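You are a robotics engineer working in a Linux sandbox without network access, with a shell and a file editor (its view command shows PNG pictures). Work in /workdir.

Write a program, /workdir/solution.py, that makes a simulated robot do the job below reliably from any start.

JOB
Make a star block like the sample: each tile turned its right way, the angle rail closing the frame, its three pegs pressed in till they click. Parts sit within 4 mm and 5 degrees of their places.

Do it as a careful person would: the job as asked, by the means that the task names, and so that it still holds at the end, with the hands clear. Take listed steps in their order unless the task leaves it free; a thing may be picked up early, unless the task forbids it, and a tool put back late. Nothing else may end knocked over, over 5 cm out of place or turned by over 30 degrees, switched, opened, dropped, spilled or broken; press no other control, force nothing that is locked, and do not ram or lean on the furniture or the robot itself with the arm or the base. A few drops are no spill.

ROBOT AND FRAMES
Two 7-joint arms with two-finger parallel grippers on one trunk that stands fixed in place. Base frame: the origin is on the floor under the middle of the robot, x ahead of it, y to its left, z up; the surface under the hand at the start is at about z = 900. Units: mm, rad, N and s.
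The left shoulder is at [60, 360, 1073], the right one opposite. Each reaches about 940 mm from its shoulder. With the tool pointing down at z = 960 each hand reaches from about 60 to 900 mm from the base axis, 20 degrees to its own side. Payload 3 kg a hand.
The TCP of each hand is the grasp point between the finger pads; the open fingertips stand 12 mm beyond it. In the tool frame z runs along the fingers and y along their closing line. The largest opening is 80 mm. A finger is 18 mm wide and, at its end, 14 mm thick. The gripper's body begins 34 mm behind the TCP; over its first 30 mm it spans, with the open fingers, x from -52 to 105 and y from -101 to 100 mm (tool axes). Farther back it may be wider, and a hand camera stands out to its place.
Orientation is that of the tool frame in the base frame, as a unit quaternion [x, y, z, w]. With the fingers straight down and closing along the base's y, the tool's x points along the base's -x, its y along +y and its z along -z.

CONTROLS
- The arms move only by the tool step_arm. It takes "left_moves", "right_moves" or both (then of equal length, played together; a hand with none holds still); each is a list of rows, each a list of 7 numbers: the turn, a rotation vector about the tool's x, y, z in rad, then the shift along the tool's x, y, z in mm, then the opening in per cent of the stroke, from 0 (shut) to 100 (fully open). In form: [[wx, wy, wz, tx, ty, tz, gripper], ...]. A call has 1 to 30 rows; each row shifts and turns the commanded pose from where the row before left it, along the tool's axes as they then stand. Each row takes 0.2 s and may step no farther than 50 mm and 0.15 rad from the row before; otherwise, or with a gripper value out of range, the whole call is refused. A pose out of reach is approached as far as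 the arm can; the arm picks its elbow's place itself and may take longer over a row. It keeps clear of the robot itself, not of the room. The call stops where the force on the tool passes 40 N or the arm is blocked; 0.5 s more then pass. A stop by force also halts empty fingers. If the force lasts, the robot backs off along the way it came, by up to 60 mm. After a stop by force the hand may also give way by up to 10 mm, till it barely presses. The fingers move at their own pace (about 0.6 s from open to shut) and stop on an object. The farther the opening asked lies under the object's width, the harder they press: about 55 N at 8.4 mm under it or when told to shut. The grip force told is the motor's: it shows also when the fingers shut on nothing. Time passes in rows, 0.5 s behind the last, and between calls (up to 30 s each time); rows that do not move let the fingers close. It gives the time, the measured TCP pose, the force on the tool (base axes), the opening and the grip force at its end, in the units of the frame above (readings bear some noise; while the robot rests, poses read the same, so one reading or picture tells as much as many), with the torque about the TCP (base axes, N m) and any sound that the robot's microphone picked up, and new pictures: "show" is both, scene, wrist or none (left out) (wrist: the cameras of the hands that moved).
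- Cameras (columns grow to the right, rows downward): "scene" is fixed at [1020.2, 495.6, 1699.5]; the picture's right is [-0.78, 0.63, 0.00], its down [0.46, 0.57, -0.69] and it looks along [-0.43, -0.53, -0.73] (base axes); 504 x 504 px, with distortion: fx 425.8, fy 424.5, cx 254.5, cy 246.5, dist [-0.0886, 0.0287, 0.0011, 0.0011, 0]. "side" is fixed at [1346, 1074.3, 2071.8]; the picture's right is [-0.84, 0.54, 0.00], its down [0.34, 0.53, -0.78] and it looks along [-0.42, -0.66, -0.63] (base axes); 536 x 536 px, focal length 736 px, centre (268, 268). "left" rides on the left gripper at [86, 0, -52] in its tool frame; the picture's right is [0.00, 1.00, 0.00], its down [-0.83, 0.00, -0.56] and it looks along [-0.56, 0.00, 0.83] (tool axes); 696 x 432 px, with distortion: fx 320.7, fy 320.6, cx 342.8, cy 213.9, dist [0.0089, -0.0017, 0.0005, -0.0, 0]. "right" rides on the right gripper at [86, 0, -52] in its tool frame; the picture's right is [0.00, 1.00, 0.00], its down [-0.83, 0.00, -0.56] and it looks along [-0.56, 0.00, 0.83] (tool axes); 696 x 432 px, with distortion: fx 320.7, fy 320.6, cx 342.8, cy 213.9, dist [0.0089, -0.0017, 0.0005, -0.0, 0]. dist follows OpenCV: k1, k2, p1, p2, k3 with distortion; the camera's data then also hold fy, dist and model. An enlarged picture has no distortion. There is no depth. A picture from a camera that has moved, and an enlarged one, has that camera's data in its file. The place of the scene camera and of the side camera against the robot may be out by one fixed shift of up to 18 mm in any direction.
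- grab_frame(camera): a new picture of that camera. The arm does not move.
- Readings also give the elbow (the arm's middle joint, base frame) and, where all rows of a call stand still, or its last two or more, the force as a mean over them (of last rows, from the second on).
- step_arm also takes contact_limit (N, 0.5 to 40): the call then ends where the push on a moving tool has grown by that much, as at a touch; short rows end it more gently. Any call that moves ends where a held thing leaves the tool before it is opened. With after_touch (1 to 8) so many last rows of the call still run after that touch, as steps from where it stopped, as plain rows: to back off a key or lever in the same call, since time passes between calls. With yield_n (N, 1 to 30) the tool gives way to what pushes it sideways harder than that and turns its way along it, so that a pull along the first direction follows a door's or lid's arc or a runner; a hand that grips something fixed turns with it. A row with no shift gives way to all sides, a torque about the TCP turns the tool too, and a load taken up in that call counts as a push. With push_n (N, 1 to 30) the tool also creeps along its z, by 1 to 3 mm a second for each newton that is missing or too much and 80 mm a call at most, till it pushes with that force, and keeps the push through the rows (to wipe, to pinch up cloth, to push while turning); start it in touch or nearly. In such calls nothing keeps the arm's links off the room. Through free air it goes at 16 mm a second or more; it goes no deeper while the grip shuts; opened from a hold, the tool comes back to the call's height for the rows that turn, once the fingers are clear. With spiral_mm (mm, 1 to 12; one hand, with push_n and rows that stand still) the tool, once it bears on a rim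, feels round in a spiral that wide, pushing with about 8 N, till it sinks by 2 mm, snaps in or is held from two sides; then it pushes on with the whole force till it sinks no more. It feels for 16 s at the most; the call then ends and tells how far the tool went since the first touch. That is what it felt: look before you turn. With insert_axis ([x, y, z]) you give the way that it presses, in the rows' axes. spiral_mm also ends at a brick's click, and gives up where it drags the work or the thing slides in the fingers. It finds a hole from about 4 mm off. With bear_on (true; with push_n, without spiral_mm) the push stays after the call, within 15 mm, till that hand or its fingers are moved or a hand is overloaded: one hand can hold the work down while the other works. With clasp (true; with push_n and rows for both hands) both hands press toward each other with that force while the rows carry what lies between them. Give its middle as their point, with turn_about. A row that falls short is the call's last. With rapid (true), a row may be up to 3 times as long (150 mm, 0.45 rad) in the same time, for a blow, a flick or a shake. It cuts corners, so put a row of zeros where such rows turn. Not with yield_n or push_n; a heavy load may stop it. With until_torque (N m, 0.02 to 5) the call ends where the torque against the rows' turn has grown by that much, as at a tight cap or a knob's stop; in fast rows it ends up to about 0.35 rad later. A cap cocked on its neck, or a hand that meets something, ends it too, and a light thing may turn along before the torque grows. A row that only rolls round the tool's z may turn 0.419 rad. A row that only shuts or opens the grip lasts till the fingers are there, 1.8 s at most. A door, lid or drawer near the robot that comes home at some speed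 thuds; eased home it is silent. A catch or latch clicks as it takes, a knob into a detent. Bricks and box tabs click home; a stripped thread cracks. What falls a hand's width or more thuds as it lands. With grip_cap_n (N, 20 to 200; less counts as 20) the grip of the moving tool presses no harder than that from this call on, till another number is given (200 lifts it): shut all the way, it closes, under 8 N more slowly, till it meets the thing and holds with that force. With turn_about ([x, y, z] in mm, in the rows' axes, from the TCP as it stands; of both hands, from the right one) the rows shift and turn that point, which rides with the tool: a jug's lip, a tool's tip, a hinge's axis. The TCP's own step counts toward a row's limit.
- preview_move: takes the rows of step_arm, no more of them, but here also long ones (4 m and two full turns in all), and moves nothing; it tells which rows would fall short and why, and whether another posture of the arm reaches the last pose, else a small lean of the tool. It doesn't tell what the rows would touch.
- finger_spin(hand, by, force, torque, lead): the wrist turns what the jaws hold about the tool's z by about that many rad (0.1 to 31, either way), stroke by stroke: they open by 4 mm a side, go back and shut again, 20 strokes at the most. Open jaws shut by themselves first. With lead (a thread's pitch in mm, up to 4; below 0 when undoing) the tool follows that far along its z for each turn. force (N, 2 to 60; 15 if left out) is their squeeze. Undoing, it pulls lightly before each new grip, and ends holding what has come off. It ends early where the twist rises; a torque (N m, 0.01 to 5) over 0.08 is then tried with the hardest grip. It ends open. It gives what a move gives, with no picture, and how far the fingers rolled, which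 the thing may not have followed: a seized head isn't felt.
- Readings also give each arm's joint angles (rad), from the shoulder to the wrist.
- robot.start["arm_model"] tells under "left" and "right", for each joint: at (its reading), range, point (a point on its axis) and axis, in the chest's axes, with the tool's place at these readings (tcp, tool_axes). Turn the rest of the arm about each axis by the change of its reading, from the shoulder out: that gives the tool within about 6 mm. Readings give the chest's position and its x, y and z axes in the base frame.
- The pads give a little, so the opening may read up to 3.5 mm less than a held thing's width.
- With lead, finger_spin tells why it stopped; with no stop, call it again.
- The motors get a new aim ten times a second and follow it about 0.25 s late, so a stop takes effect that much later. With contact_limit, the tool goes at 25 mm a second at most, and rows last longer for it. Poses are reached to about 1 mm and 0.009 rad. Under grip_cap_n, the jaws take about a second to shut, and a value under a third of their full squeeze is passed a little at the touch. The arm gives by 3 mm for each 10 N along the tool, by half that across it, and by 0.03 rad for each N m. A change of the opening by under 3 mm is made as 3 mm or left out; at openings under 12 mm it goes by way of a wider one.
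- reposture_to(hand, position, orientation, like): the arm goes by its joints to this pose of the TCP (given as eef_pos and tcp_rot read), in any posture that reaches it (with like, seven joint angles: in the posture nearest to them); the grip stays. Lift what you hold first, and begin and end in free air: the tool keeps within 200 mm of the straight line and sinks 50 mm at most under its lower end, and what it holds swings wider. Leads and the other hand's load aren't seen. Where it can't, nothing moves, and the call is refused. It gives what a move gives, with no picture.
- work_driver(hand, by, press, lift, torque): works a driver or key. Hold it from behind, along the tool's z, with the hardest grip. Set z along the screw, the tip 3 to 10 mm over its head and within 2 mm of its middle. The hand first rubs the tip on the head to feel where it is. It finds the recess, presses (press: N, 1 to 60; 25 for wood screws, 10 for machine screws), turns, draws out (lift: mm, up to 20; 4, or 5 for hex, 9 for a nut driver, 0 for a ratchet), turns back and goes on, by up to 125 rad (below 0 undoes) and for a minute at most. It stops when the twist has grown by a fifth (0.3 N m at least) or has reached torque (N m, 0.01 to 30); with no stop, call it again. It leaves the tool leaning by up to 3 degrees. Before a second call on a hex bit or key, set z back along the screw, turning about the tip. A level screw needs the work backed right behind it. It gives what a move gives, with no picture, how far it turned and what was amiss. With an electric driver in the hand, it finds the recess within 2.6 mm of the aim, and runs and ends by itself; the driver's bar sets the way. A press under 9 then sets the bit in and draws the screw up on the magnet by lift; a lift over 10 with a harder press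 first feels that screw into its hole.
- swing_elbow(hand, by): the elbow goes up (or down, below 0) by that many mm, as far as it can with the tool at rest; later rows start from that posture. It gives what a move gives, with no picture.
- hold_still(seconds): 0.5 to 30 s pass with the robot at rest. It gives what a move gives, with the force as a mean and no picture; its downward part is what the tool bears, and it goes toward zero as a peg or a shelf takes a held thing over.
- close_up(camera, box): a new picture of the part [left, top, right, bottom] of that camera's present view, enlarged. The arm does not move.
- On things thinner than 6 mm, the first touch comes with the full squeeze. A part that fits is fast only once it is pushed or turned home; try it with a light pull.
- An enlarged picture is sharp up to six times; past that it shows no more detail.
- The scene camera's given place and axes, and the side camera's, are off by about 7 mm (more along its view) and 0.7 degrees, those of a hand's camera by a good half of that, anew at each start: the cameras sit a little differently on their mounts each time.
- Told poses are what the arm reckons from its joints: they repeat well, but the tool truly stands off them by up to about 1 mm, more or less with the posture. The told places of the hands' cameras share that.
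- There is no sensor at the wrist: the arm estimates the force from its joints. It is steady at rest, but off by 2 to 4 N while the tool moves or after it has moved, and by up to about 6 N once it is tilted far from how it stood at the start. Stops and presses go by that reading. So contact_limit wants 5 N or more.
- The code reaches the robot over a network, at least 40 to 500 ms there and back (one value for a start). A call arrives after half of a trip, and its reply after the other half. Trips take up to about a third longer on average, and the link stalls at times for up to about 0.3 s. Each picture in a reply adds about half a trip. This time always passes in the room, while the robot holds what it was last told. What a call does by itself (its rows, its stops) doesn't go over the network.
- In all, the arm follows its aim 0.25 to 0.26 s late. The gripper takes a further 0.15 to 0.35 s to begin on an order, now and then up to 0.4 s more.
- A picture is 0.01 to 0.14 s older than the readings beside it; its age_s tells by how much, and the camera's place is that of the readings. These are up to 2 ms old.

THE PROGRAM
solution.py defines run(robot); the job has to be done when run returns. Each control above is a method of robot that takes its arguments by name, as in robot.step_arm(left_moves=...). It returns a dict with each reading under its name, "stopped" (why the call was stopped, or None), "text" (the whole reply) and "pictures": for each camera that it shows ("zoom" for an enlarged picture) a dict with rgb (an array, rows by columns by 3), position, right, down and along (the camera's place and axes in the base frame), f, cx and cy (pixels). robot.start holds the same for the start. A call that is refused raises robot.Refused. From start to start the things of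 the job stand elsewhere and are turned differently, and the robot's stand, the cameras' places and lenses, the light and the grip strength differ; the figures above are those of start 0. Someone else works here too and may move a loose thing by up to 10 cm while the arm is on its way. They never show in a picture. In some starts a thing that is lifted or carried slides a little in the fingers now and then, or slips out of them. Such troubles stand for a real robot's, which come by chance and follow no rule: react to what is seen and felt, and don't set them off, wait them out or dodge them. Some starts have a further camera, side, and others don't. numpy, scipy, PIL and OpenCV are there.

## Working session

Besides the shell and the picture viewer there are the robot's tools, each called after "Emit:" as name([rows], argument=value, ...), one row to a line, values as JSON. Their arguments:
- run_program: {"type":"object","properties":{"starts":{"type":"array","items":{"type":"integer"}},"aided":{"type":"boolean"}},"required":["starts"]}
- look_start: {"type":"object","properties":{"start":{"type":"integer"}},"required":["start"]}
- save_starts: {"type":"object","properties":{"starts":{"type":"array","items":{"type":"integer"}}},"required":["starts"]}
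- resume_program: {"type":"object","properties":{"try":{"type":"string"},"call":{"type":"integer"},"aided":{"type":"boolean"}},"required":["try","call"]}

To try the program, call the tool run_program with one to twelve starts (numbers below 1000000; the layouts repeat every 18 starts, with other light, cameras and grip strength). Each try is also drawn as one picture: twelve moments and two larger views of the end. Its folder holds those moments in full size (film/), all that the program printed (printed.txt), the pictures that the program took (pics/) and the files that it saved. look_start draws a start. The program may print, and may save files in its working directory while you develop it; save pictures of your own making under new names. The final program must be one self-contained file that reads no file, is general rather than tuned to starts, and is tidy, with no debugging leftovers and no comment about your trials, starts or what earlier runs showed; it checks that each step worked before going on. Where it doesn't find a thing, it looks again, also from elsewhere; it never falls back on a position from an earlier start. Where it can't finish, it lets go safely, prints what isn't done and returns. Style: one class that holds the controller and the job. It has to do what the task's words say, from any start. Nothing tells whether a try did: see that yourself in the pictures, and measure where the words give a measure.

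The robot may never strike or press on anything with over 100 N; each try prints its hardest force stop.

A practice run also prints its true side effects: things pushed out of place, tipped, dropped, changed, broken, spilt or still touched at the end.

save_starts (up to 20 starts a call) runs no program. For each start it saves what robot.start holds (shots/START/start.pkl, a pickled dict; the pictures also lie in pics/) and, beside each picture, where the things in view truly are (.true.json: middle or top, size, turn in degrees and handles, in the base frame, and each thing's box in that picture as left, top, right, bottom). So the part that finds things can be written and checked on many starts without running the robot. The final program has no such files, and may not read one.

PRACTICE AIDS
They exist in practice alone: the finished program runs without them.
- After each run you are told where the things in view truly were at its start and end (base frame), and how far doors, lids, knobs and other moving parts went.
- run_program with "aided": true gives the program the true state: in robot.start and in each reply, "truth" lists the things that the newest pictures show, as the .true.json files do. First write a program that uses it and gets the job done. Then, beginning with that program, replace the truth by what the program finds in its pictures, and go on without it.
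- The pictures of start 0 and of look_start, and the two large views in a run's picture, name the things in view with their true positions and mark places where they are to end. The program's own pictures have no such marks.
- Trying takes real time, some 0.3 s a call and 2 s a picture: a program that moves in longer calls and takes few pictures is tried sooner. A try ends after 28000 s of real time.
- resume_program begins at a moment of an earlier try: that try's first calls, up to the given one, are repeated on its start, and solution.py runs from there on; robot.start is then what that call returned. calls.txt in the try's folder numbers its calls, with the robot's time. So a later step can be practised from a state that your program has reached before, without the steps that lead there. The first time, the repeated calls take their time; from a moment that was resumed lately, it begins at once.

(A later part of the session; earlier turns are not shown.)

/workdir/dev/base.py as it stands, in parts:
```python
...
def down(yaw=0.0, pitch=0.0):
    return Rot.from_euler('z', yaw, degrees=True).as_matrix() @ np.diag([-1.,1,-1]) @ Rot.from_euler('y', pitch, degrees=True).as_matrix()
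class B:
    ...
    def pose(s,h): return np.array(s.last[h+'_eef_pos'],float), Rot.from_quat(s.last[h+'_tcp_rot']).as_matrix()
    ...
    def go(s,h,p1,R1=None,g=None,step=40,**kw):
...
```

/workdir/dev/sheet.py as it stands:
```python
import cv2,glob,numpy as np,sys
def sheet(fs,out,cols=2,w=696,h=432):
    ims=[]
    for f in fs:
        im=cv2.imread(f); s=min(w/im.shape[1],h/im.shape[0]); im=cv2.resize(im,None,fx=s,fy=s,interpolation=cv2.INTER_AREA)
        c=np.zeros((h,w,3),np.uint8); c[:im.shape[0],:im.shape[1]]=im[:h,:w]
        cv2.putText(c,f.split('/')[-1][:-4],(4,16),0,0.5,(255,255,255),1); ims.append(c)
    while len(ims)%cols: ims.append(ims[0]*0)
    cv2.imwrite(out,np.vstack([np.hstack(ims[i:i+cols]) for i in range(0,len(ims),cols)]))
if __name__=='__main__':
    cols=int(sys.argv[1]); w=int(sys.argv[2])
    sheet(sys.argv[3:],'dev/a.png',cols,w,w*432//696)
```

View /workdir/dev/a.png

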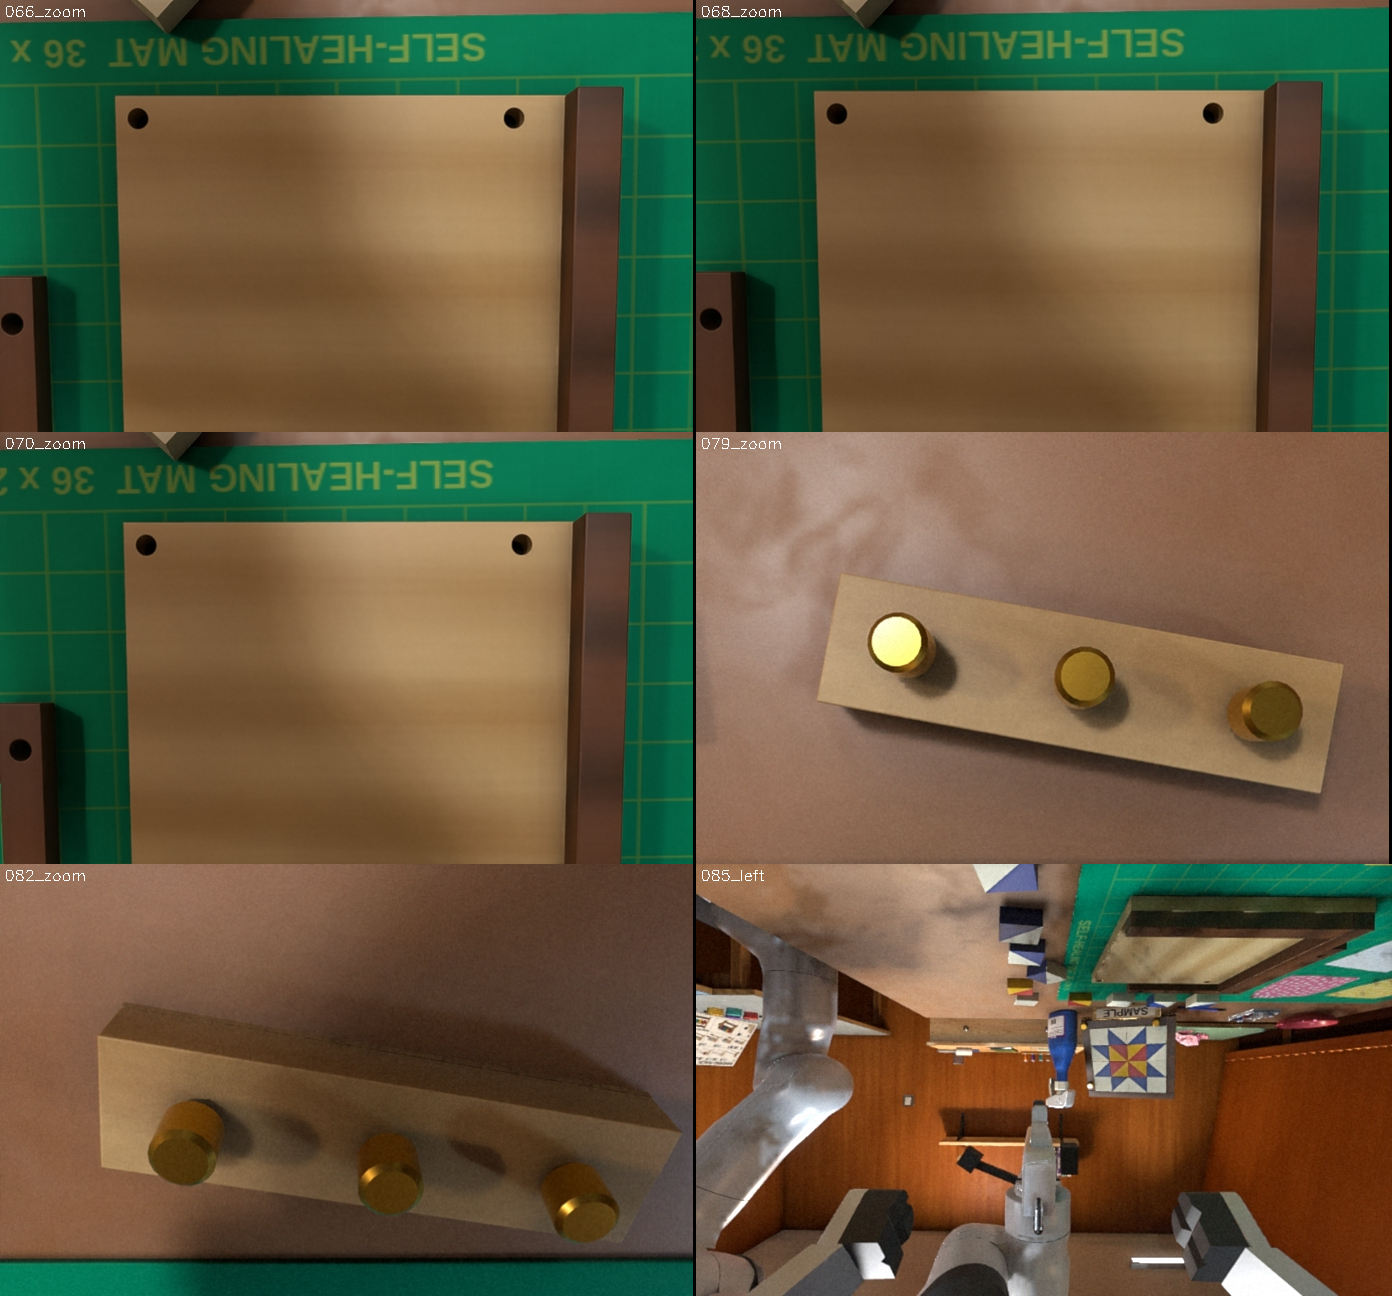

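```bash
cd /workdir; cat > dev/cam.py <<'E'
import numpy as np, cv2, json
def load(f):
    d=json.load(open(f[:-4]+'.json')); d={k:(np.array(v,float) if isinstance(v,list) else v) for k,v in d.items()}
    d['rgb']=cv2.imread(f)[...,::-1].copy(); return d
def ray(p,uv):
    uv=np.array(uv,float).reshape(-1,2)
    K=np.array([[p['f'],0,p['cx']],[0,p.get('fy',p['f']),p['cy']],[0,0,1]])
    n=cv2.undistortPoints(uv[:,None],K,np.array(p.get('dist',np.zeros(5)),float))[:,0]
    return n[:,:1]*p['right']+n[:,1:]*p['down']+p['along']
def back(p,uv,z):
    d=ray(p,uv); return p['position']+d*((z-p['position'][2])/d[:,2:])
def proj(p,X):
    X=np.asarray(X,float); q=(X.reshape(-1,3)-p['position'])@np.array([p['right'],p['down'],p['along']]).T
    K=np.array([[p['f'],0,p['cx']],[0,p.get('fy',p['f']),p['cy']],[0,0,1]])
    uv=cv2.projectPoints(q,np.zeros(3),np.zeros(3),K,np.array(p.get('dist',np.zeros(5)),float))[0][:,0]
    return uv.reshape(X.shape[:-1]+(2,))
def ortho(p,x0,x1,y0,y1,z,s=2):
    xs=np.arange(x0,x1,1/s); ys=np.arange(y0,y1,1/s)
    X=np.stack([*np.meshgrid(xs,ys,indexing='ij'),np.full((len(xs),len(ys)),z)],-1)
    uv=proj(p,X).astype(np.float32)
    return cv2.remap(p['rgb'],uv[...,0],uv[...,1],cv2.INTER_CUBIC)
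def grid(im,x0,y0,s,step=10):
    im=im.copy(); o=im.copy()
    for i in range(0,im.shape[0],step*s):
        cv2.line(o,(0,i),(im.shape[1],i),(255,255,255),1)
    for j in range(0,im.shape[1],step*s):
        cv2.line(o,(j,0),(j,im.shape[0]),(255,255,255),1)
    im=cv2.addWeighted(im,.75,o,.25,0)
    for i in range(0,im.shape[0],step*s*2): cv2.putText(im,str(x0+i//s),(0,i+10),0,.35,(255,255,0))
    for j in range(0,im.shape[1],step*s*2): cv2.putText(im,str(y0+j//s),(j,im.shape[0]-3),0,.35,(255,255,0))
    return im
E
python3 - <<'E'
import sys; sys.path.insert(0,'dev')
from cam import *
np.set_printoptions(precision=1,suppress=True)
p=load('runs/004_start2/pics/066_zoom.png'); print(p['rgb'].shape,p['position'])
print(back(p,[[116,97],[138,118.5],[514,118],[566,96],[128,118.5],[148.5,118.5],[12,323.5],[1,323.5],[23,323.5],[33,277]],917))
print(back(p,[[578,87],[623,87]],931))
p=load('runs/003_start2/pics/002_right.png')
a=grid(ortho(p,560,820,-290,-10,917,4),560,-290,4)
cv2.imwrite('dev/a.png',np.clip((a[...,::-1]/255.)**.6*255,0,255).astype(np.uint8))
p=load('runs/004_start2/pics/079_zoom.png'); q=load('runs/004_start2/pics/082_zoom.png')
def tri(p,u,q,v):
    d,e=ray(p,u)[0],ray(q,v)[0]; t=np.linalg.lstsq(np.c_[d,-e],q['position']-p['position'],rcond=None)[0]
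    return p['position']+t[0]*d, q['position']+t[1]*e
for u,v in (((145,142),(98,171)),((122,268),(101,302)),((647,232),(681,269)),((200,209),(183,293)),((389,245),(390,322)),((578,279),(588,352))):
    print(tri(p,u,q,v))
E
```

```text
(434, 696, 3) [ 629.7 -135.7 1171.4]
[[ 567.3 -220.1  917. ]
 [ 575.4 -211.8  917. ]
 [ 576.   -66.   917. ]
 [ 567.7  -45.9  917. ]
 [ 575.4 -215.7  917. ]
 [ 575.5 -207.7  917. ]
 [ 655.  -264.2  917. ]
 [ 654.9 -268.6  917. ]
 [ 655.  -259.8  917. ]
 [ 636.6 -255.1  917. ]]
[[567.9 -46.6 931. ]
 [568.  -30.1 931. ]]
(array([440.9, 266. , 921.3]), array([440.8, 265.2, 921.6]))
(array([476.5, 259.9, 922.5]), array([476.4, 258.9, 922.9]))
(array([466.4, 406.5, 923. ]), array([466.3, 406.9, 923.2]))
(array([462.6, 285.6, 939.9]), array([462.6, 285.5, 939.9]))
(array([471.5, 333.5, 938.7]), array([471.5, 332.9, 938.7]))
(array([480.2, 381.4, 939.2]), array([480.2, 381.4, 939.2]))
```

View /workdir/dev/a.png

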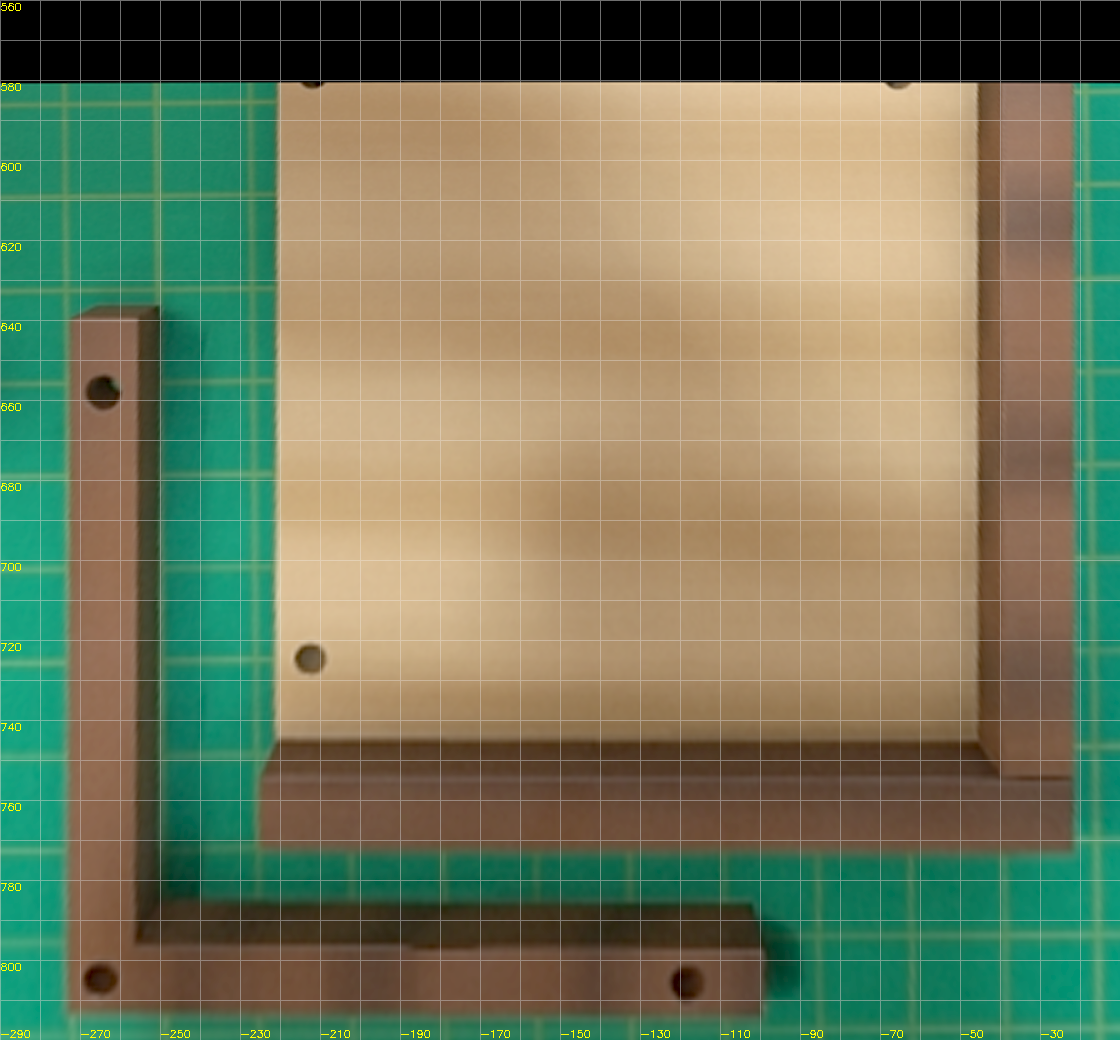

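```bash
cd /workdir; cat dev/base.py > solution.py; cat >> solution.py <<'E'
def run(robot):
    b=B(robot)
    b.go('right',[600,-150,1050],down(0))
    def raw(rows,name):
        r=b.last=robot.step_arm(right_moves=rows); print(name,r['right_eef_pos'],r['right_tcp_rot'],r['right_ft_force'],r['time_s'])
    for i in range(3): raw([[0,0,0,0,0,0,100]],'zero')
    for i in range(4):
        raw([[0,0,0,20,0,0,100]]*2,'back'); raw([[0,0,0,-20,0,0,100]]*2,'fwd')
    for i in range(6): raw([[0,0,0,0.5,0,0,100]],'small')
    for i in range(6): raw([[0,0,0,0,0.5,0,100]],'smally')
    for i in range(2): raw([[0,0,0,0,0,0,100]]*3,'zero')
    raw([[0,0,.4,50,0,0,100]][:0]+[[0,0,.15,45,0,0,100]],'turnshift')
    raw([[0,0,0,0,0,0,100]]*3,'zero')
    def view(p,R,c,span):
        b.go('right',p,R)
        pic=robot.grab_frame(camera='right')['pictures']['right']
        q=np.array([pic['right'],pic['down'],pic['along']])@(np.array(c)-pic['position'])
        u=pic['cx']+pic['f']*q[0]/q[2]; v=pic['cy']+pic['f']*q[1]/q[2]; h=pic['f']*span/q[2]
        box=[int(max(0,u-h*1.3)),int(max(0,v-h)),int(min(696,u+h*1.3)),int(min(432,v+h))]
        robot.close_up(camera='right',box=box)
    c=[685,-150,917]
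    view([610,-150,1150],down(0),c,125)
    view([685,-225,1150],down(90),c,125)
    view([740,-150,1150],down(180,5),c,125)
    view([650,-150,1200],down(180,25),c,125)
    view([685,-150,1100],down(90,15),c,125)
    view([685,-90,1150],down(-85,5),c,125)
    view([660,-250,1100],down(-55,-30),[790,-520,1000],110)
    b.go('right',[600,-150,1100],down(0))
    for h,tgt,base in (('right',[880,-45,920],0),('right',[880,-45,920],180),('right',[827,-30,932],0),('left',[880,5,920],0),('left',[880,5,920],-179)):
        for lean in (0,5,10,15,20,25,30,35,40):
            p,R=b.pose(h); R1=down(base,-lean if base==0 else lean)
            rows=b.rows(p,R,np.array(tgt,float),R1,100,step=100,turn=.3)
            r=robot.preview_move(**{h+'_moves':rows})
            print('PV',h,tgt,base,lean,r['text'][:420].replace('\n',' | '))
            if lean==0 and base==0 and tgt[0]==827: print({k:v for k,v in r.items() if k!='text'})
    # hand shape
    b.go('right',[450,-100,1100],down(0),g=0)
    b.go('left',[470,320,1200],down(0,0))
    b.go('left',[450,100,1150],down(-90,-40)); robot.grab_frame(camera='left'); robot.close_up(camera='left',box=[200,120,500,360])
    b.go('right',[450,-130,1100],down(90),g=50); robot.close_up(camera='left',box=[200,120,500,360]); robot.close_up(camera='left',box=[290,150,400,260])
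    b.go('right',[450,-250,1100],down(0),g=100)
    b.go('left',[470,320,1100],down(0,0),g=45)
    # peg
    b.go('left',[471.5,333,970],down(-10,0))
    b.go('left',[471.5,333,938],down(-10,0),step=10,contact_limit=10)
    b.go('left',[471.5,333,938],down(-10,0),g=0); robot.grab_frame(camera='left')
    for z in (942,946,950,956,965,985): b.go('left',[471.5,333,z],down(-10,0),step=3)
    robot.grab_frame(camera='left'); robot.close_up(camera='left',box=[260,230,430,400])
    b.go('left',[450,100,1100],down(0,0))
    b.go('right',[450,-100,1140],down(90,-45)); robot.grab_frame(camera='right'); robot.close_up(camera='right',box=[290,150,400,260])
E
```

```text
(no output)
```

Emit:
run_program(starts=[2])

```text
start 2: the program ran to its end; ended at 112 s after 121 calls; force stops 0; side effects: sb peg1 is still touched; picture: runs/005_start2/film.png
truly, at the start (base frame, mm): tile board middle [665.0, -125.0, 917.0], turned -90.0 degrees; plain tile middle [474.0, -362.0, 908.0], turned -103.0 degrees; triangle tile middle [479.0, -76.0, 908.0], turned 82.0 degrees; triangle tile middle [794.0, 55.0, 911.0], turned 4.0 degrees; plain tile middle [473.0, 86.0, 908.0], turned -177.0 degrees; triangle tile middle [794.0, -346.0, 911.0], turned -90.0 degrees; triangle tile middle [646.0, 55.0, 911.0], turned 2.0 degrees; triangle tile middle [720.0, 55.0, 911.0], turned 91.0 degrees; triangle tile middle [475.0, 16.0, 908.0], turned -85.0 degrees; triangle tile middle [482.0, -138.0, 908.0], turned -7.0 degrees; triangle tile middle [572.0, -346.0, 911.0], turned -178.0 degrees; triangle tile middle [468.0, -283.0, 908.0], turned -92.0 degrees; triangle tile middle [465.0, 179.0, 908.0], turned -172.0 degrees; plain tile middle [646.0, -346.0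, 911.0], turned 175.0 degrees; triangle tile middle [509.0, -207.0, 910.0], turned 137.0 degrees; triangle tile middle [720.0, -346.0, 911.0], turned -180.0 degrees
truly, at the end (base frame, mm): tile board middle [665.0, -125.0, 917.0], turned -90.0 degrees; plain tile middle [474.0, -362.0, 908.0], turned -103.0 degrees; triangle tile middle [479.0, -76.0, 908.0], turned 82.0 degrees; triangle tile middle [794.0, 55.0, 911.0], turned 4.0 degrees; plain tile middle [473.0, 86.0, 908.0], turned -177.0 degrees; triangle tile middle [794.0, -346.0, 911.0], turned -90.0 degrees; triangle tile middle [646.0, 55.0, 911.0], turned 2.0 degrees; triangle tile middle [720.0, 55.0, 911.0], turned 91.0 degrees; triangle tile middle [475.0, 16.0, 908.0], turned -85.0 degrees; triangle tile middle [482.0, -138.0, 908.0], turned -7.0 degrees; triangle tile middle [572.0, -346.0, 911.0], turned -178.0 degrees; triangle tile middle [468.0, -283.0, 908.0], turned -92.0 degrees; triangle tile middle [465.0, 179.0, 908.0], turned -172.0 degrees; plain tile middle [646.0, -346.0, 911.0], turned 175.0 degrees; triangle tile middle [509.0, -207.0, 910.0], turned 137.0 degrees; triangle tile middle [720.0, -346.0, 911.0], turned -180.0 degrees
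the arm is stretched; short by 5.0 mm and 0.017 rad; no clear posture reaches the last pose from here)
PV left [880, 5, 920] -179 20 left hand would fall short: row 11 (row 11: the arm is stretched; short by 36.0 mm and 0.192 rad; no clear posture reaches the last pose from here)
PV left [880, 5, 920] -179 25 left hand would fall short: row 11 (row 11: the arm is stretched; short by 19.0 mm and 0.087 rad; no clear posture reaches the last pose from here)
PV left [880, 5, 920] -179 30 every row is in reach
PV left [880, 5, 920] -179 35 every row is in reach
PV left [880, 5, 920] -179 40 every row is in reach
right to [ 450. -100. 1100.] err [ 0.2  1.6 -0.4] [ 0.    0.23 -0.46] F [0.2, -1.2, 1.0] w 0.0 31.3 t 74.6 None
left to [ 470.  320. 1200.] err [-0.3  0.6  0.1] [ 0.   -0.11 -0.11] F [0.3, -0.1, 0.3] w 80.1 0.0 t 75.7 None
left to [ 450.  100. 1150.] err [ 1.  -0.9 -0.3] [ 0.08 -0.02  0.18] F [-0.6, 1.2, -0.8] w 80.1 0.1 t 79.1 None
right to [ 450. -130. 1100.] err [ 0.2 -0.6  0.6] [ 0.16 -0.    0.32] F [0.8, 1.4, 0.3] w 40.0 0.1 t 83.2 None
right to [ 450. -250. 1100.] err [-0.7  0.3  0.8] [ 0.11 -0.34 -0.46] F [-0.1, 1.1, 1.0] w 80.1 0.0 t 87.4 None
left to [ 470.  320. 1100.] err [ 0.5  0.5 -0.3] [-0.11  0.    0.11] F [-1.0, 0.7, 0.4] w 35.6 0.1 t 90.8 None
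left to [471.5 333.  970. ] err [-0.7  0.2  0.7] [-0.01 -0.11 -0.55] F [-0.5, 0.3, 1.2] w 35.6 0.1 t 92.4 None
left to [471.5 333.  938. ] err [-0.2  0.  -0.2] [0.   0.   0.13] F [0.2, 0.5, 0.6] w 35.6 0.0 t 94.5 None
left to [471.5 333.  938. ] err [-0.2 -0.1 -0.2] [0.   0.   0.13] F [0.0, 0.2, 0.6] w 13.7 59.1 t 96.0 None
left to [471.5 333.  942. ] err [ 0.8  0.  -0.4] [0.01 0.11 0.13] F [-0.6, 0.1, 0.6] w 13.7 58.9 t 97.5 None
left to [471.5 333.  946. ] err [0.5 0.1 0.5] [0.   0.   0.13] F [-0.9, 0.6, -0.7] w 13.7 59.4 t 98.7 None
left to [471.5 333.  950. ] err [-0.7  0.3 -0.4] [0.   0.   0.13] F [-1.6, 0.8, -0.7] w 13.7 58.5 t 99.9 None
left to [471.5 333.  956. ] err [ 0.1 -1.   0.7] [ 0.    0.   -0.44] F [-0.9, 0.8, 0.5] w 13.7 59.1 t 101.2 None
left to [471.5 333.  965. ] err [-0.1  0.5 -0.5] [0.   0.   0.13] F [-0.7, 0.7, -0.3] w 13.7 58.6 t 102.6 None
left to [471.5 333.  985. ] err [-0.6 -0.3  0.4] [0.   0.   0.13] F [-0.8, 0.9, -1.7] w 13.7 59.1 t 104.8 None
left to [ 450.  100. 1100.] err [-0.7 -0.9  0. ] [ 0.    0.34 -0.46] F [-0.8, -0.1, -0.8] w 13.7 59.4 t 107.7 None
right to [ 450. -100. 1140.] err [ 0.5  0.4 -0.4] [-0.28 -0.06  0.15] F [1.6, -2.0, -0.1] w 80.1 0.0 t 111.3 None
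```

```bash
cd /workdir; sed -n 1,32p runs/005_start2/printed.txt | cut -c1-120; grep -E "^PV|^\{" runs/005_start2/printed.txt | sed 's/hand would fall short//; s/no clear posture reaches the last pose from here/NCP/' | cut -c1-190; ls runs/005_start2/pics/*.png | xargs -n1 basename | tr '\n' ' '; python3 dev/sheet.py 2 696 $(ls runs/005_start2/pics/*.png | tail -8)
```

```text
right to [ 600. -150. 1050.] err [-0.2 -0.1  0.4] [-0.11  0.   -0.11] F [-0.5, -0.6, 1.3] w 80.1 0.1 t 1.5 None
zero [600.0, -149.9, 1050.3] [0.0, 1.0, 0.0, 0.0] [-0.4, -0.6, 0.9] 2.5
zero [600.0, -149.9, 1050.3] [0.0, 1.0, 0.0, 0.0] [-0.4, -0.6, 0.9] 3.4
zero [600.0, -149.9, 1050.3] [0.0, 1.0, 0.0, 0.0] [-0.4, -0.6, 0.8] 4.4
back [560.1, -150.5, 1049.3] [0.0, 1.0, 0.0, 0.001] [0.9, -0.9, 1.1] 5.5
fwd [600.1, -150.6, 1050.1] [0.0, 1.0, 0.0, -0.001] [-1.4, 0.3, 0.8] 6.7
back [559.9, -149.9, 1049.9] [0.0, 1.0, -0.001, 0.001] [1.0, 1.1, 1.2] 7.9
fwd [600.4, -150.0, 1049.5] [0.0, 1.0, -0.001, -0.001] [-1.0, 0.4, 0.4] 9.1
back [559.8, -149.6, 1050.2] [0.0, 1.0, 0.0, 0.001] [1.7, -0.6, 1.5] 10.2
fwd [600.3, -150.5, 1050.4] [0.0, 1.0, 0.0, -0.001] [-1.4, 0.2, -0.2] 11.4
back [559.9, -150.6, 1049.5] [0.0, 1.0, 0.0, 0.001] [0.4, -0.9, 0.8] 12.6
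fwd [600.7, -150.3, 1050.4] [0.0, 1.0, 0.0, -0.001] [-1.3, -0.6, 0.6] 13.8
small [599.6, -150.3, 1050.3] [0.0, 1.0, 0.0, 0.0] [-0.1, -0.1, 0.0] 14.7
small [599.5, -150.4, 1050.1] [0.0, 1.0, 0.0, 0.0] [-0.3, -0.2, 0.1] 15.7
small [598.6, -150.2, 1050.0] [0.0, 1.0, 0.0, 0.0] [0.2, -0.5, 1.0] 16.7
small [598.6, -150.3, 1050.0] [0.0, 1.0, 0.0, 0.0] [0.3, -0.6, 1.0] 17.7
small [597.3, -150.2, 1050.0] [0.0, 1.0, 0.0, 0.0] [0.3, -0.5, 0.6] 18.6
small [597.3, -150.2, 1050.1] [0.0, 1.0, 0.0, 0.0] [0.1, -0.5, 0.6] 19.6
smally [597.3, -150.2, 1050.1] [0.0, 1.0, 0.0, 0.0] [0.2, -0.6, 0.6] 20.6
smally [597.5, -149.1, 1050.1] [0.0, 1.0, 0.0, 0.0] [-0.3, -0.8, 0.2] 21.6
smally [597.5, -149.1, 1050.0] [0.0, 1.0, 0.0, 0.0] [-0.2, -0.8, 0.2] 22.5
smally [597.5, -148.0, 1050.2] [0.0, 1.0, 0.0, 0.0] [-0.2, -1.1, 0.5] 23.5
smally [597.5, -148.1, 1050.1] [0.0, 1.0, 0.0, 0.0] [-0.1, -1.1, 0.6] 24.5
smally [597.6, -147.0, 1050.3] [0.0, 1.0, 0.0, 0.0] [0.2, -1.2, 0.3] 25.4
zero [597.6, -147.1, 1050.3] [0.0, 1.0, 0.0, 0.0] [0.1, -1.1, 0.3] 26.8
zero [597.6, -147.1, 1050.3] [0.0, 1.0, 0.0, 0.0] [0.1, -1.2, 0.3] 28.2
turnshift [551.9, -147.6, 1049.4] [0.076, 0.997, 0.0, 0.0] [0.2, 0.9, 0.8] 29.2
zero [552.0, -147.5, 1049.8] [0.074, 0.997, 0.0, -0.002] [1.2, 1.1, 1.1] 30.6
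right to [ 610. -150. 1150.] err [ 0.  -0.3  0.9] [ 0.   -0.11  0.  ] F [-1.1, -0.1, 1.1] w 80.1 0.1 t 31.9 None
right to [ 685. -225. 1150.] err [-0.9  0.3 -0.4] [-0.08  0.08  0.  ] F [-0.4, 0.1, -0.4] w 80.1 0.1 t 36.1 None
right to [ 740. -150. 1150.] err [ 0.8 -0.1  0.7] [ 0.   -0.16 -0.11] F [0.4, -1.2, -0.5] w 80.1 0.1 t 40.3 None
right to [ 650. -150. 1200.] err [ 0.   1.1 -0.9] [-0.06  0.04 -0.25] F [0.3, -1.8, 0.2] w 80.1 0.1 t 43.2 None
PV right [880, -45, 920] 0 0 right : row 3, 4 (row 3: the arm is stretched; short by 4.0 mm and 0.0 rad; NCP)
PV right [880, -45, 920] 0 5 right : row 4 (row 4: the arm is stretched; short by 73.0 mm and 0.017 rad; NCP)
PV right [880, -45, 920] 0 10 right : row 4 (row 4: the arm is stretched; short by 54.0 mm and 0.017 rad; NCP)
PV right [880, -45, 920] 0 15 right : row 4 (row 4: the arm is stretched; short by 34.0 mm and 0.017 rad; NCP)
PV right [880, -45, 920] 0 20 right : row 4 (row 4: the arm is stretched; short by 14.0 mm and 0.017 rad; NCP)
PV right [880, -45, 920] 0 25 every row is in reach
PV right [880, -45, 920] 0 30 every row is in reach
PV right [880, -45, 920] 0 35 every row is in reach
PV right [880, -45, 920] 0 40 every row is in reach
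PV right [880, -45, 920] 180 0 right : row 9, 10, 11 (row 9: the arm is stretched; short by 28.0 mm and 0.227 rad; NCP)
PV right [880, -45, 920] 180 5 right : row 9, 10, 11 (row 9: the arm is stretched; short by 11.0 mm and 0.087 rad; NCP)
PV right [880, -45, 920] 180 10 right : row 10, 11 (row 10: the arm is stretched; short by 23.0 mm and 0.192 rad; NCP)
PV right [880, -45, 920] 180 15 right : row 11 (row 11: the arm is stretched; short by 33.0 mm and 0.279 rad; NCP)
PV right [880, -45, 920] 180 20 right : row 11 (row 11: the arm is stretched; short by 14.0 mm and 0.122 rad; NCP)
PV right [880, -45, 920] 180 25 every row is in reach
PV right [880, -45, 920] 180 30 every row is in reach
PV right [880, -45, 920] 180 35 every row is in reach
PV right [880, -45, 920] 180 40 every row is in reach
PV right [827, -30, 932] 0 0 right : row 4 (row 4: the arm is stretched; short by 40.0 mm and 0.0 rad; NCP; it does with the tool turned by [0.367, -0.367, 0.0] rad about the base axes)
{'stopped': None, 'right ': 'row 4 (row 4: the arm is stretched; short by 40.0 mm and 0.0 rad; NCP; it does with the tool turned by [0.367, -0.367, 0.0] rad about the base axes)', 'pictures'
PV right [827, -30, 932] 0 5 right : row 4 (row 4: the arm is stretched; short by 19.0 mm and 0.0 rad; NCP; it does with the tool turned by [0.367, -0.367, 0.035] rad about the base axes)
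PV right [827, -30, 932] 0 10 every row is in reach
PV right [827, -30, 932] 0 15 every row is in reach
PV right [827, -30, 932] 0 20 every row is in reach
PV right [827, -30, 932] 0 25 every row is in reach
PV right [827, -30, 932] 0 30 every row is in reach
PV right [827, -30, 932] 0 35 every row is in reach
PV right [827, -30, 932] 0 40 every row is in reach
PV left [880, 5, 920] 0 0 left : row 5, 6 (row 5: the arm is stretched; short by 25.0 mm and 0.0 rad; NCP)
PV left [880, 5, 920] 0 5 left : row 6 (row 6: the arm is stretched; short by 98.0 mm and 0.0 rad; NCP)
PV left [880, 5, 920] 0 10 left : row 6 (row 6: the arm is stretched; short by 79.0 mm and 0.017 rad; NCP)
PV left [880, 5, 920] 0 15 left : row 6 (row 6: the arm is stretched; short by 58.0 mm and 0.017 rad; NCP)
PV left [880, 5, 920] 0 20 left : row 6 (row 6: the arm is stretched; short by 37.0 mm and 0.017 rad; NCP)
PV left [880, 5, 920] 0 25 left : row 6 (row 6: the arm is stretched; short by 19.0 mm and 0.017 rad; NCP)
PV left [880, 5, 920] 0 30 every row is in reach
PV left [880, 5, 920] 0 35 every row is in reach
PV left [880, 5, 920] 0 40 every row is in reach
PV left [880, 5, 920] -179 0 left : row 9, 10, 11 (row 9: the arm is stretched; short by 16.0 mm and 0.087 rad; NCP)
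PV left [880, 5, 920] -179 5 left : row 10, 11 (row 10: the arm is stretched; short by 48.0 mm and 0.244 rad; NCP)
PV left [880, 5, 920] -179 10 left : row 10, 11 (row 10: the arm is stretched; short by 26.0 mm and 0.14 rad; NCP)
PV left [880, 5, 920] -179 15 left : row 10, 11 (row 10: the arm is stretched; short by 5.0 mm and 0.017 rad; NCP)
PV left [880, 5, 920] -179 20 left : row 11 (row 11: the arm is stretched; short by 36.0 mm and 0.192 rad; NCP)
PV left [880, 5, 920] -179 25 left : row 11 (row 11: the arm is stretched; short by 19.0 mm and 0.087 rad; NCP)
PV left [880, 5, 920] -179 30 every row is in reach
PV left [880, 5, 920] -179 35 every row is in reach
PV left [880, 5, 920] -179 40 every row is in reach
000_left.png 000_right.png 000_scene.png 000_side.png 035_right.png 036_zoom.png 039_right.png 040_zoom.png 042_right.png 043_zoom.png 046_right.png 047_zoom.png 049_right.png 050_zoom.png 053_right.png 054_zoom.png 056_right.png 057_zoom.png 111_left.png 112_zoom.png 114_zoom.png 115_zoom.png 123_left.png 131_left.png 132_zoom.png 137_right.png 138_zoom.png 
```

View /workdir/dev/a.png

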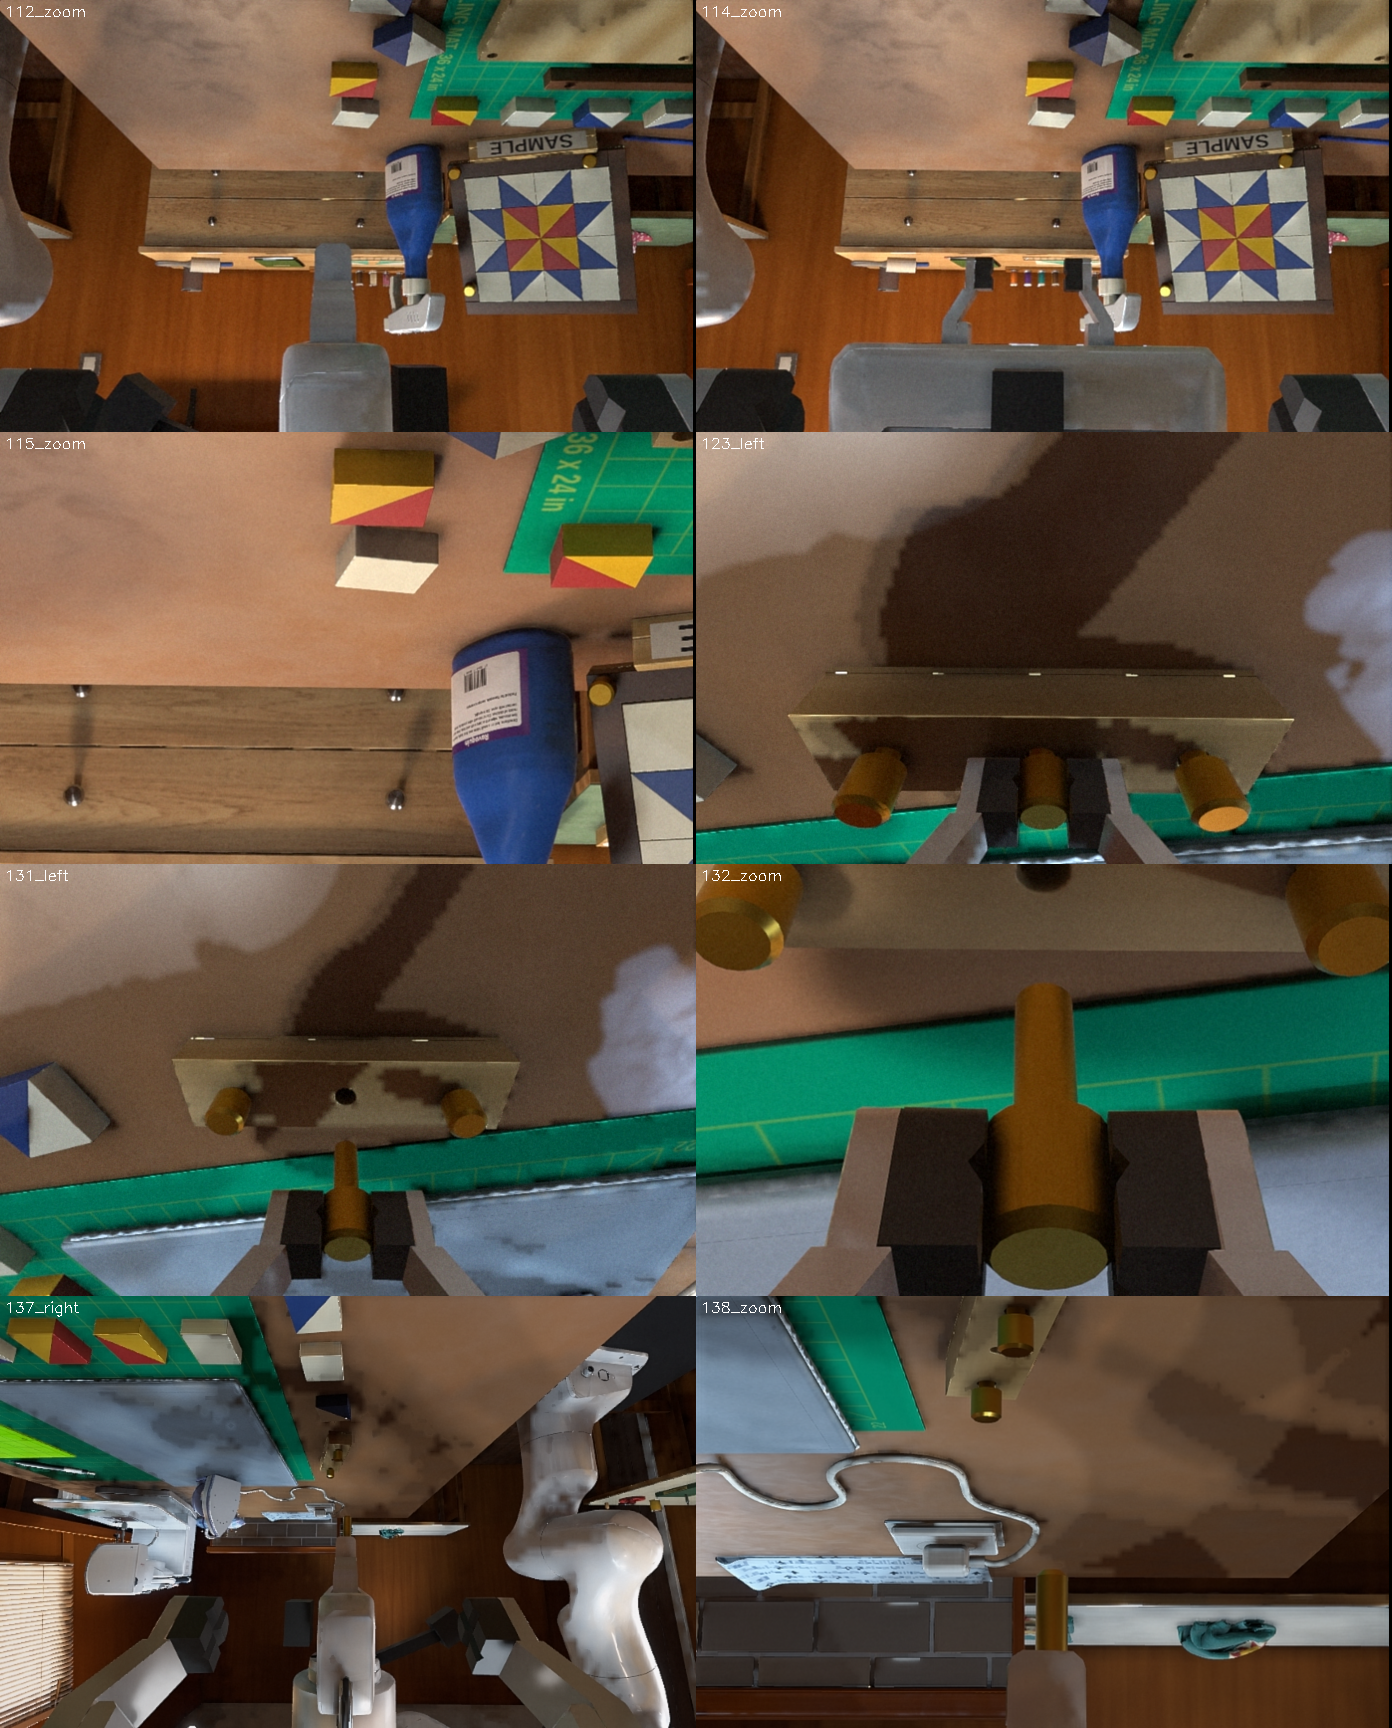

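```bash
cd /workdir
cat > dev/ba.py <<'E'
import sys; sys.path.insert(0,'dev')
from cam import *
from scipy.optimize import least_squares
from scipy.spatial.transform import Rotation as Rot
from scipy.ndimage import gaussian_filter1d
np.set_printoptions(precision=2,suppress=True,linewidth=150)
fs=[f'runs/005_start2/pics/{n:03d}_zoom.png' for n in (36,40,43,47,50,54)]
V=[load(f) for f in fs]
for v in V: print(v['position'],v['along'],v['f'],v['cx'],v['cy'],v['rgb'].shape)
P0=dict(cx=0,cy=0,cz=0,rx=0,ry=0,rz=0,bx=665,by=-125,byaw=0,a=99,inner=82,h0=-90.5,h1=57.5,hr=4,zf=917,zt=931,
        lx=800,ly=-267,lyaw=0,lo=8.5,li=8.5,ll=166,lh=148,lr=4,lz=917)
names=list(P0)
def cam(v,P):
    A=np.array([v['right'],v['down'],v['along']]).T
    A2=A@Rot.from_rotvec(np.radians([P['rx'],P['ry'],P['rz']])).as_matrix()
    return dict(v,position=v['position']+A@[P['cx'],P['cy'],P['cz']],right=A2[:,0],down=A2[:,1],along=A2[:,2])
def line(a,b,n=12):
    a=np.array(a,float);b=np.array(b,float);t=np.linspace(.04,.96,n+1)[:,None];p=a+(b-a)*t
    return np.stack([p[:-1],p[1:]],1)
def circ(c,r,z,n=12):
    t=np.linspace(0,2*np.pi,n+1); r=r/np.cos(np.pi/n)
    p=np.c_[c[0]+r*np.cos(t),c[1]+r*np.sin(t),t*0+z]; return np.stack([p[:-1],p[1:]],1)
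def model(P):
    a,i,zf,zt=P['a'],P['inner'],P['zf'],P['zt']
    E=[line((-a,-a,zf),(-a,i,zf)),line((-a,-a,zf),(i,-a,zf)),line((a,-a,zt),(a,a,zt)),line((-a,a,zt),(a,a,zt)),
       line((i,-a,zt),(i,i,zt)),line((-a,i,zt),(i,i,zt)),line((i,-a,zf),(i,i,zf)),line((-a,i,zf),(i,i,zf))]
    E+=[circ(c,P['hr'],zf) for c in ((P['h0'],P['h0']),(P['h0'],P['h1']),(P['h1'],P['h0']))]
    E=np.concatenate(E)@Rot.from_euler('z',P['byaw'],degrees=True).as_matrix().T+[P['bx'],P['by'],0]
    o,i,l,z=P['lo'],P['li'],P['ll'],P['lz']
    F=[line((o,-o,z),(-l,-o,z)),line((o,-o,z),(o,l,z)),line((-i,i,z),(-l,i,z)),line((-i,i,z),(-i,l,z)),line((-l,-o,z),(-l,i,z),2),line((o,l,z),(-i,l,z),2)]
    F+=[circ(c,P['lr'],z) for c in ((0,0),(-P['lh'],0),(0,P['lh']))]
    F=np.concatenate(F)@Rot.from_euler('z',P['lyaw'],degrees=True).as_matrix().T+[P['lx'],P['ly'],0]
    return np.concatenate([E,F])
def measure(v,P,R):
    uv=proj(cam(v,P),model(P)); t=uv[:,1]-uv[:,0]; n=np.c_[-t[:,1],t[:,0]]/np.linalg.norm(t,axis=1)[:,None]
    o=np.arange(-R-2,R+2.01,.25); s=np.linspace(.2,.8,5)
    q=(uv[:,None,None,0]+s[None,:,None,None]*t[:,None,None]+o[None,None,:,None]*n[:,None,None]).astype(np.float32)
    pr=cv2.remap(v['rgb'].astype(np.float32),q.reshape(-1,len(o),2),None,cv2.INTER_CUBIC).reshape(len(uv),5,len(o),3).mean(1)
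    g=np.linalg.norm(gaussian_filter1d(pr,2.5,axis=1,order=1),axis=2)[:,8:-8]*4; o=o[8:-8]
    k=g.argmax(1); m=uv.mean(1); h,w=v['rgb'].shape[:2]
    ok=(k>0)&(k<len(o)-1)&(g.max(1)>4)&(m[:,0]>5)&(m[:,1]>5)&(m[:,0]<w-5)&(m[:,1]<h-5)
    return m+o[k][:,None]*n,n,ok
P=dict(P0)
for R,free in ((12,names[:9]+['lx','ly','lyaw']),(7,names[:9]+['lx','ly','lyaw']),(4,names),(3,names),(2,names),(2,names)):
    M=[measure(v,P,R) for v in V]
    def res(x):
        Q=dict(P,**dict(zip(free,x[:len(free)]))); E=model(Q).mean(1); d=x[len(free):].reshape(-1,3)
        out=[((proj(cam(v,Q),E+dd)-m)*n).sum(1)[ok] for v,(m,n,ok),dd in zip(V,M,d)]
        return np.concatenate(out+[d.ravel()*1.0,[(Q['zf']-917)*1,(Q['zt']-Q['zf']-14)*10]])
    r=least_squares(res,[P[k] for k in free]+[0]*18,loss='cauchy',f_scale=R/6)
    P.update(zip(free,r.x)); print(R,np.median(abs(r.fun)),len(r.fun))
print({k:round(float(v),2) for k,v in P.items()}); print(r.x[-18:].reshape(-1,3))
ims=[]
for v in V[:4]:
    im=cv2.resize(v['rgb'],(696,500))*1; s=np.array([696/v['rgb'].shape[1],500/v['rgb'].shape[0]])
    for e in proj(cam(v,P),model(P)).mean(1): cv2.circle(im,tuple(int(x) for x in e*s),1,(255,0,255),-1)
    ims.append(im)
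cv2.imwrite('dev/a.png',np.vstack([np.hstack(ims[:2]),np.hstack(ims[2:])])[...,::-1])
E
python3 dev/ba.py
```

```text
[ 523.4 -149.5 1202.2] [ 0.57 -0.   -0.82] 566.5 348.4 266.2 (434, 696, 3)
[ 683.4 -311.  1201.7] [ 0.    0.56 -0.83] 566.5 349.3 262.8 (434, 696, 3)
[ 822.  -150.2 1209.2] [-0.49 -0.   -0.87] 559.7 349.3 256.1 (434, 696, 3)
[ 707.4 -149.4 1282.4] [-0.16 -0.   -0.99] 633.3 349.5 282.0 (434, 696, 3)
[ 685.8 -219.6 1172.8] [-0.    0.33 -0.94] 460.2 349.0 250.5 (434, 696, 3)
[ 677.6  -10.1 1208.3] [ 0.05 -0.48 -0.87] 561.9 358.9 251.9 (434, 696, 3)
12 0.6106053307344647 1104
7 0.450119399632289 1064
4 0.16459412836189863 1000
3 0.14222049265907824 1071
2 0.11838027035736245 1134
2 0.11824878235428792 1132
{'cx': 0.18, 'cy': 2.15, 'cz': -8.46, 'rx': 0.19, 'ry': -0.19, 'rz': -0.19, 'bx': 664.82, 'by': -125.2, 'byaw': -0.07, 'a': 99.18, 'inner': 81.63, 'h0': -90.12, 'h1': 61.36, 'hr': 4.06, 'zf': 916.98, 'zt': 930.54, 'lx': 809.05, 'ly': -269.57, 'lyaw': -0.07, 'lo': 8.89, 'li': 8.85, 'll': 147.68, 'lh': 151.53, 'lr': 4.49, 'lz': 916.78}
[[ 0.04  0.1   0.05]
 [ 0.04 -0.09 -0.05]
 [-0.03  0.05  0.03]
 [-0.07 -0.04 -0.07]
 [ 0.03 -0.05  0.01]
 [-0.01  0.03  0.01]]
```

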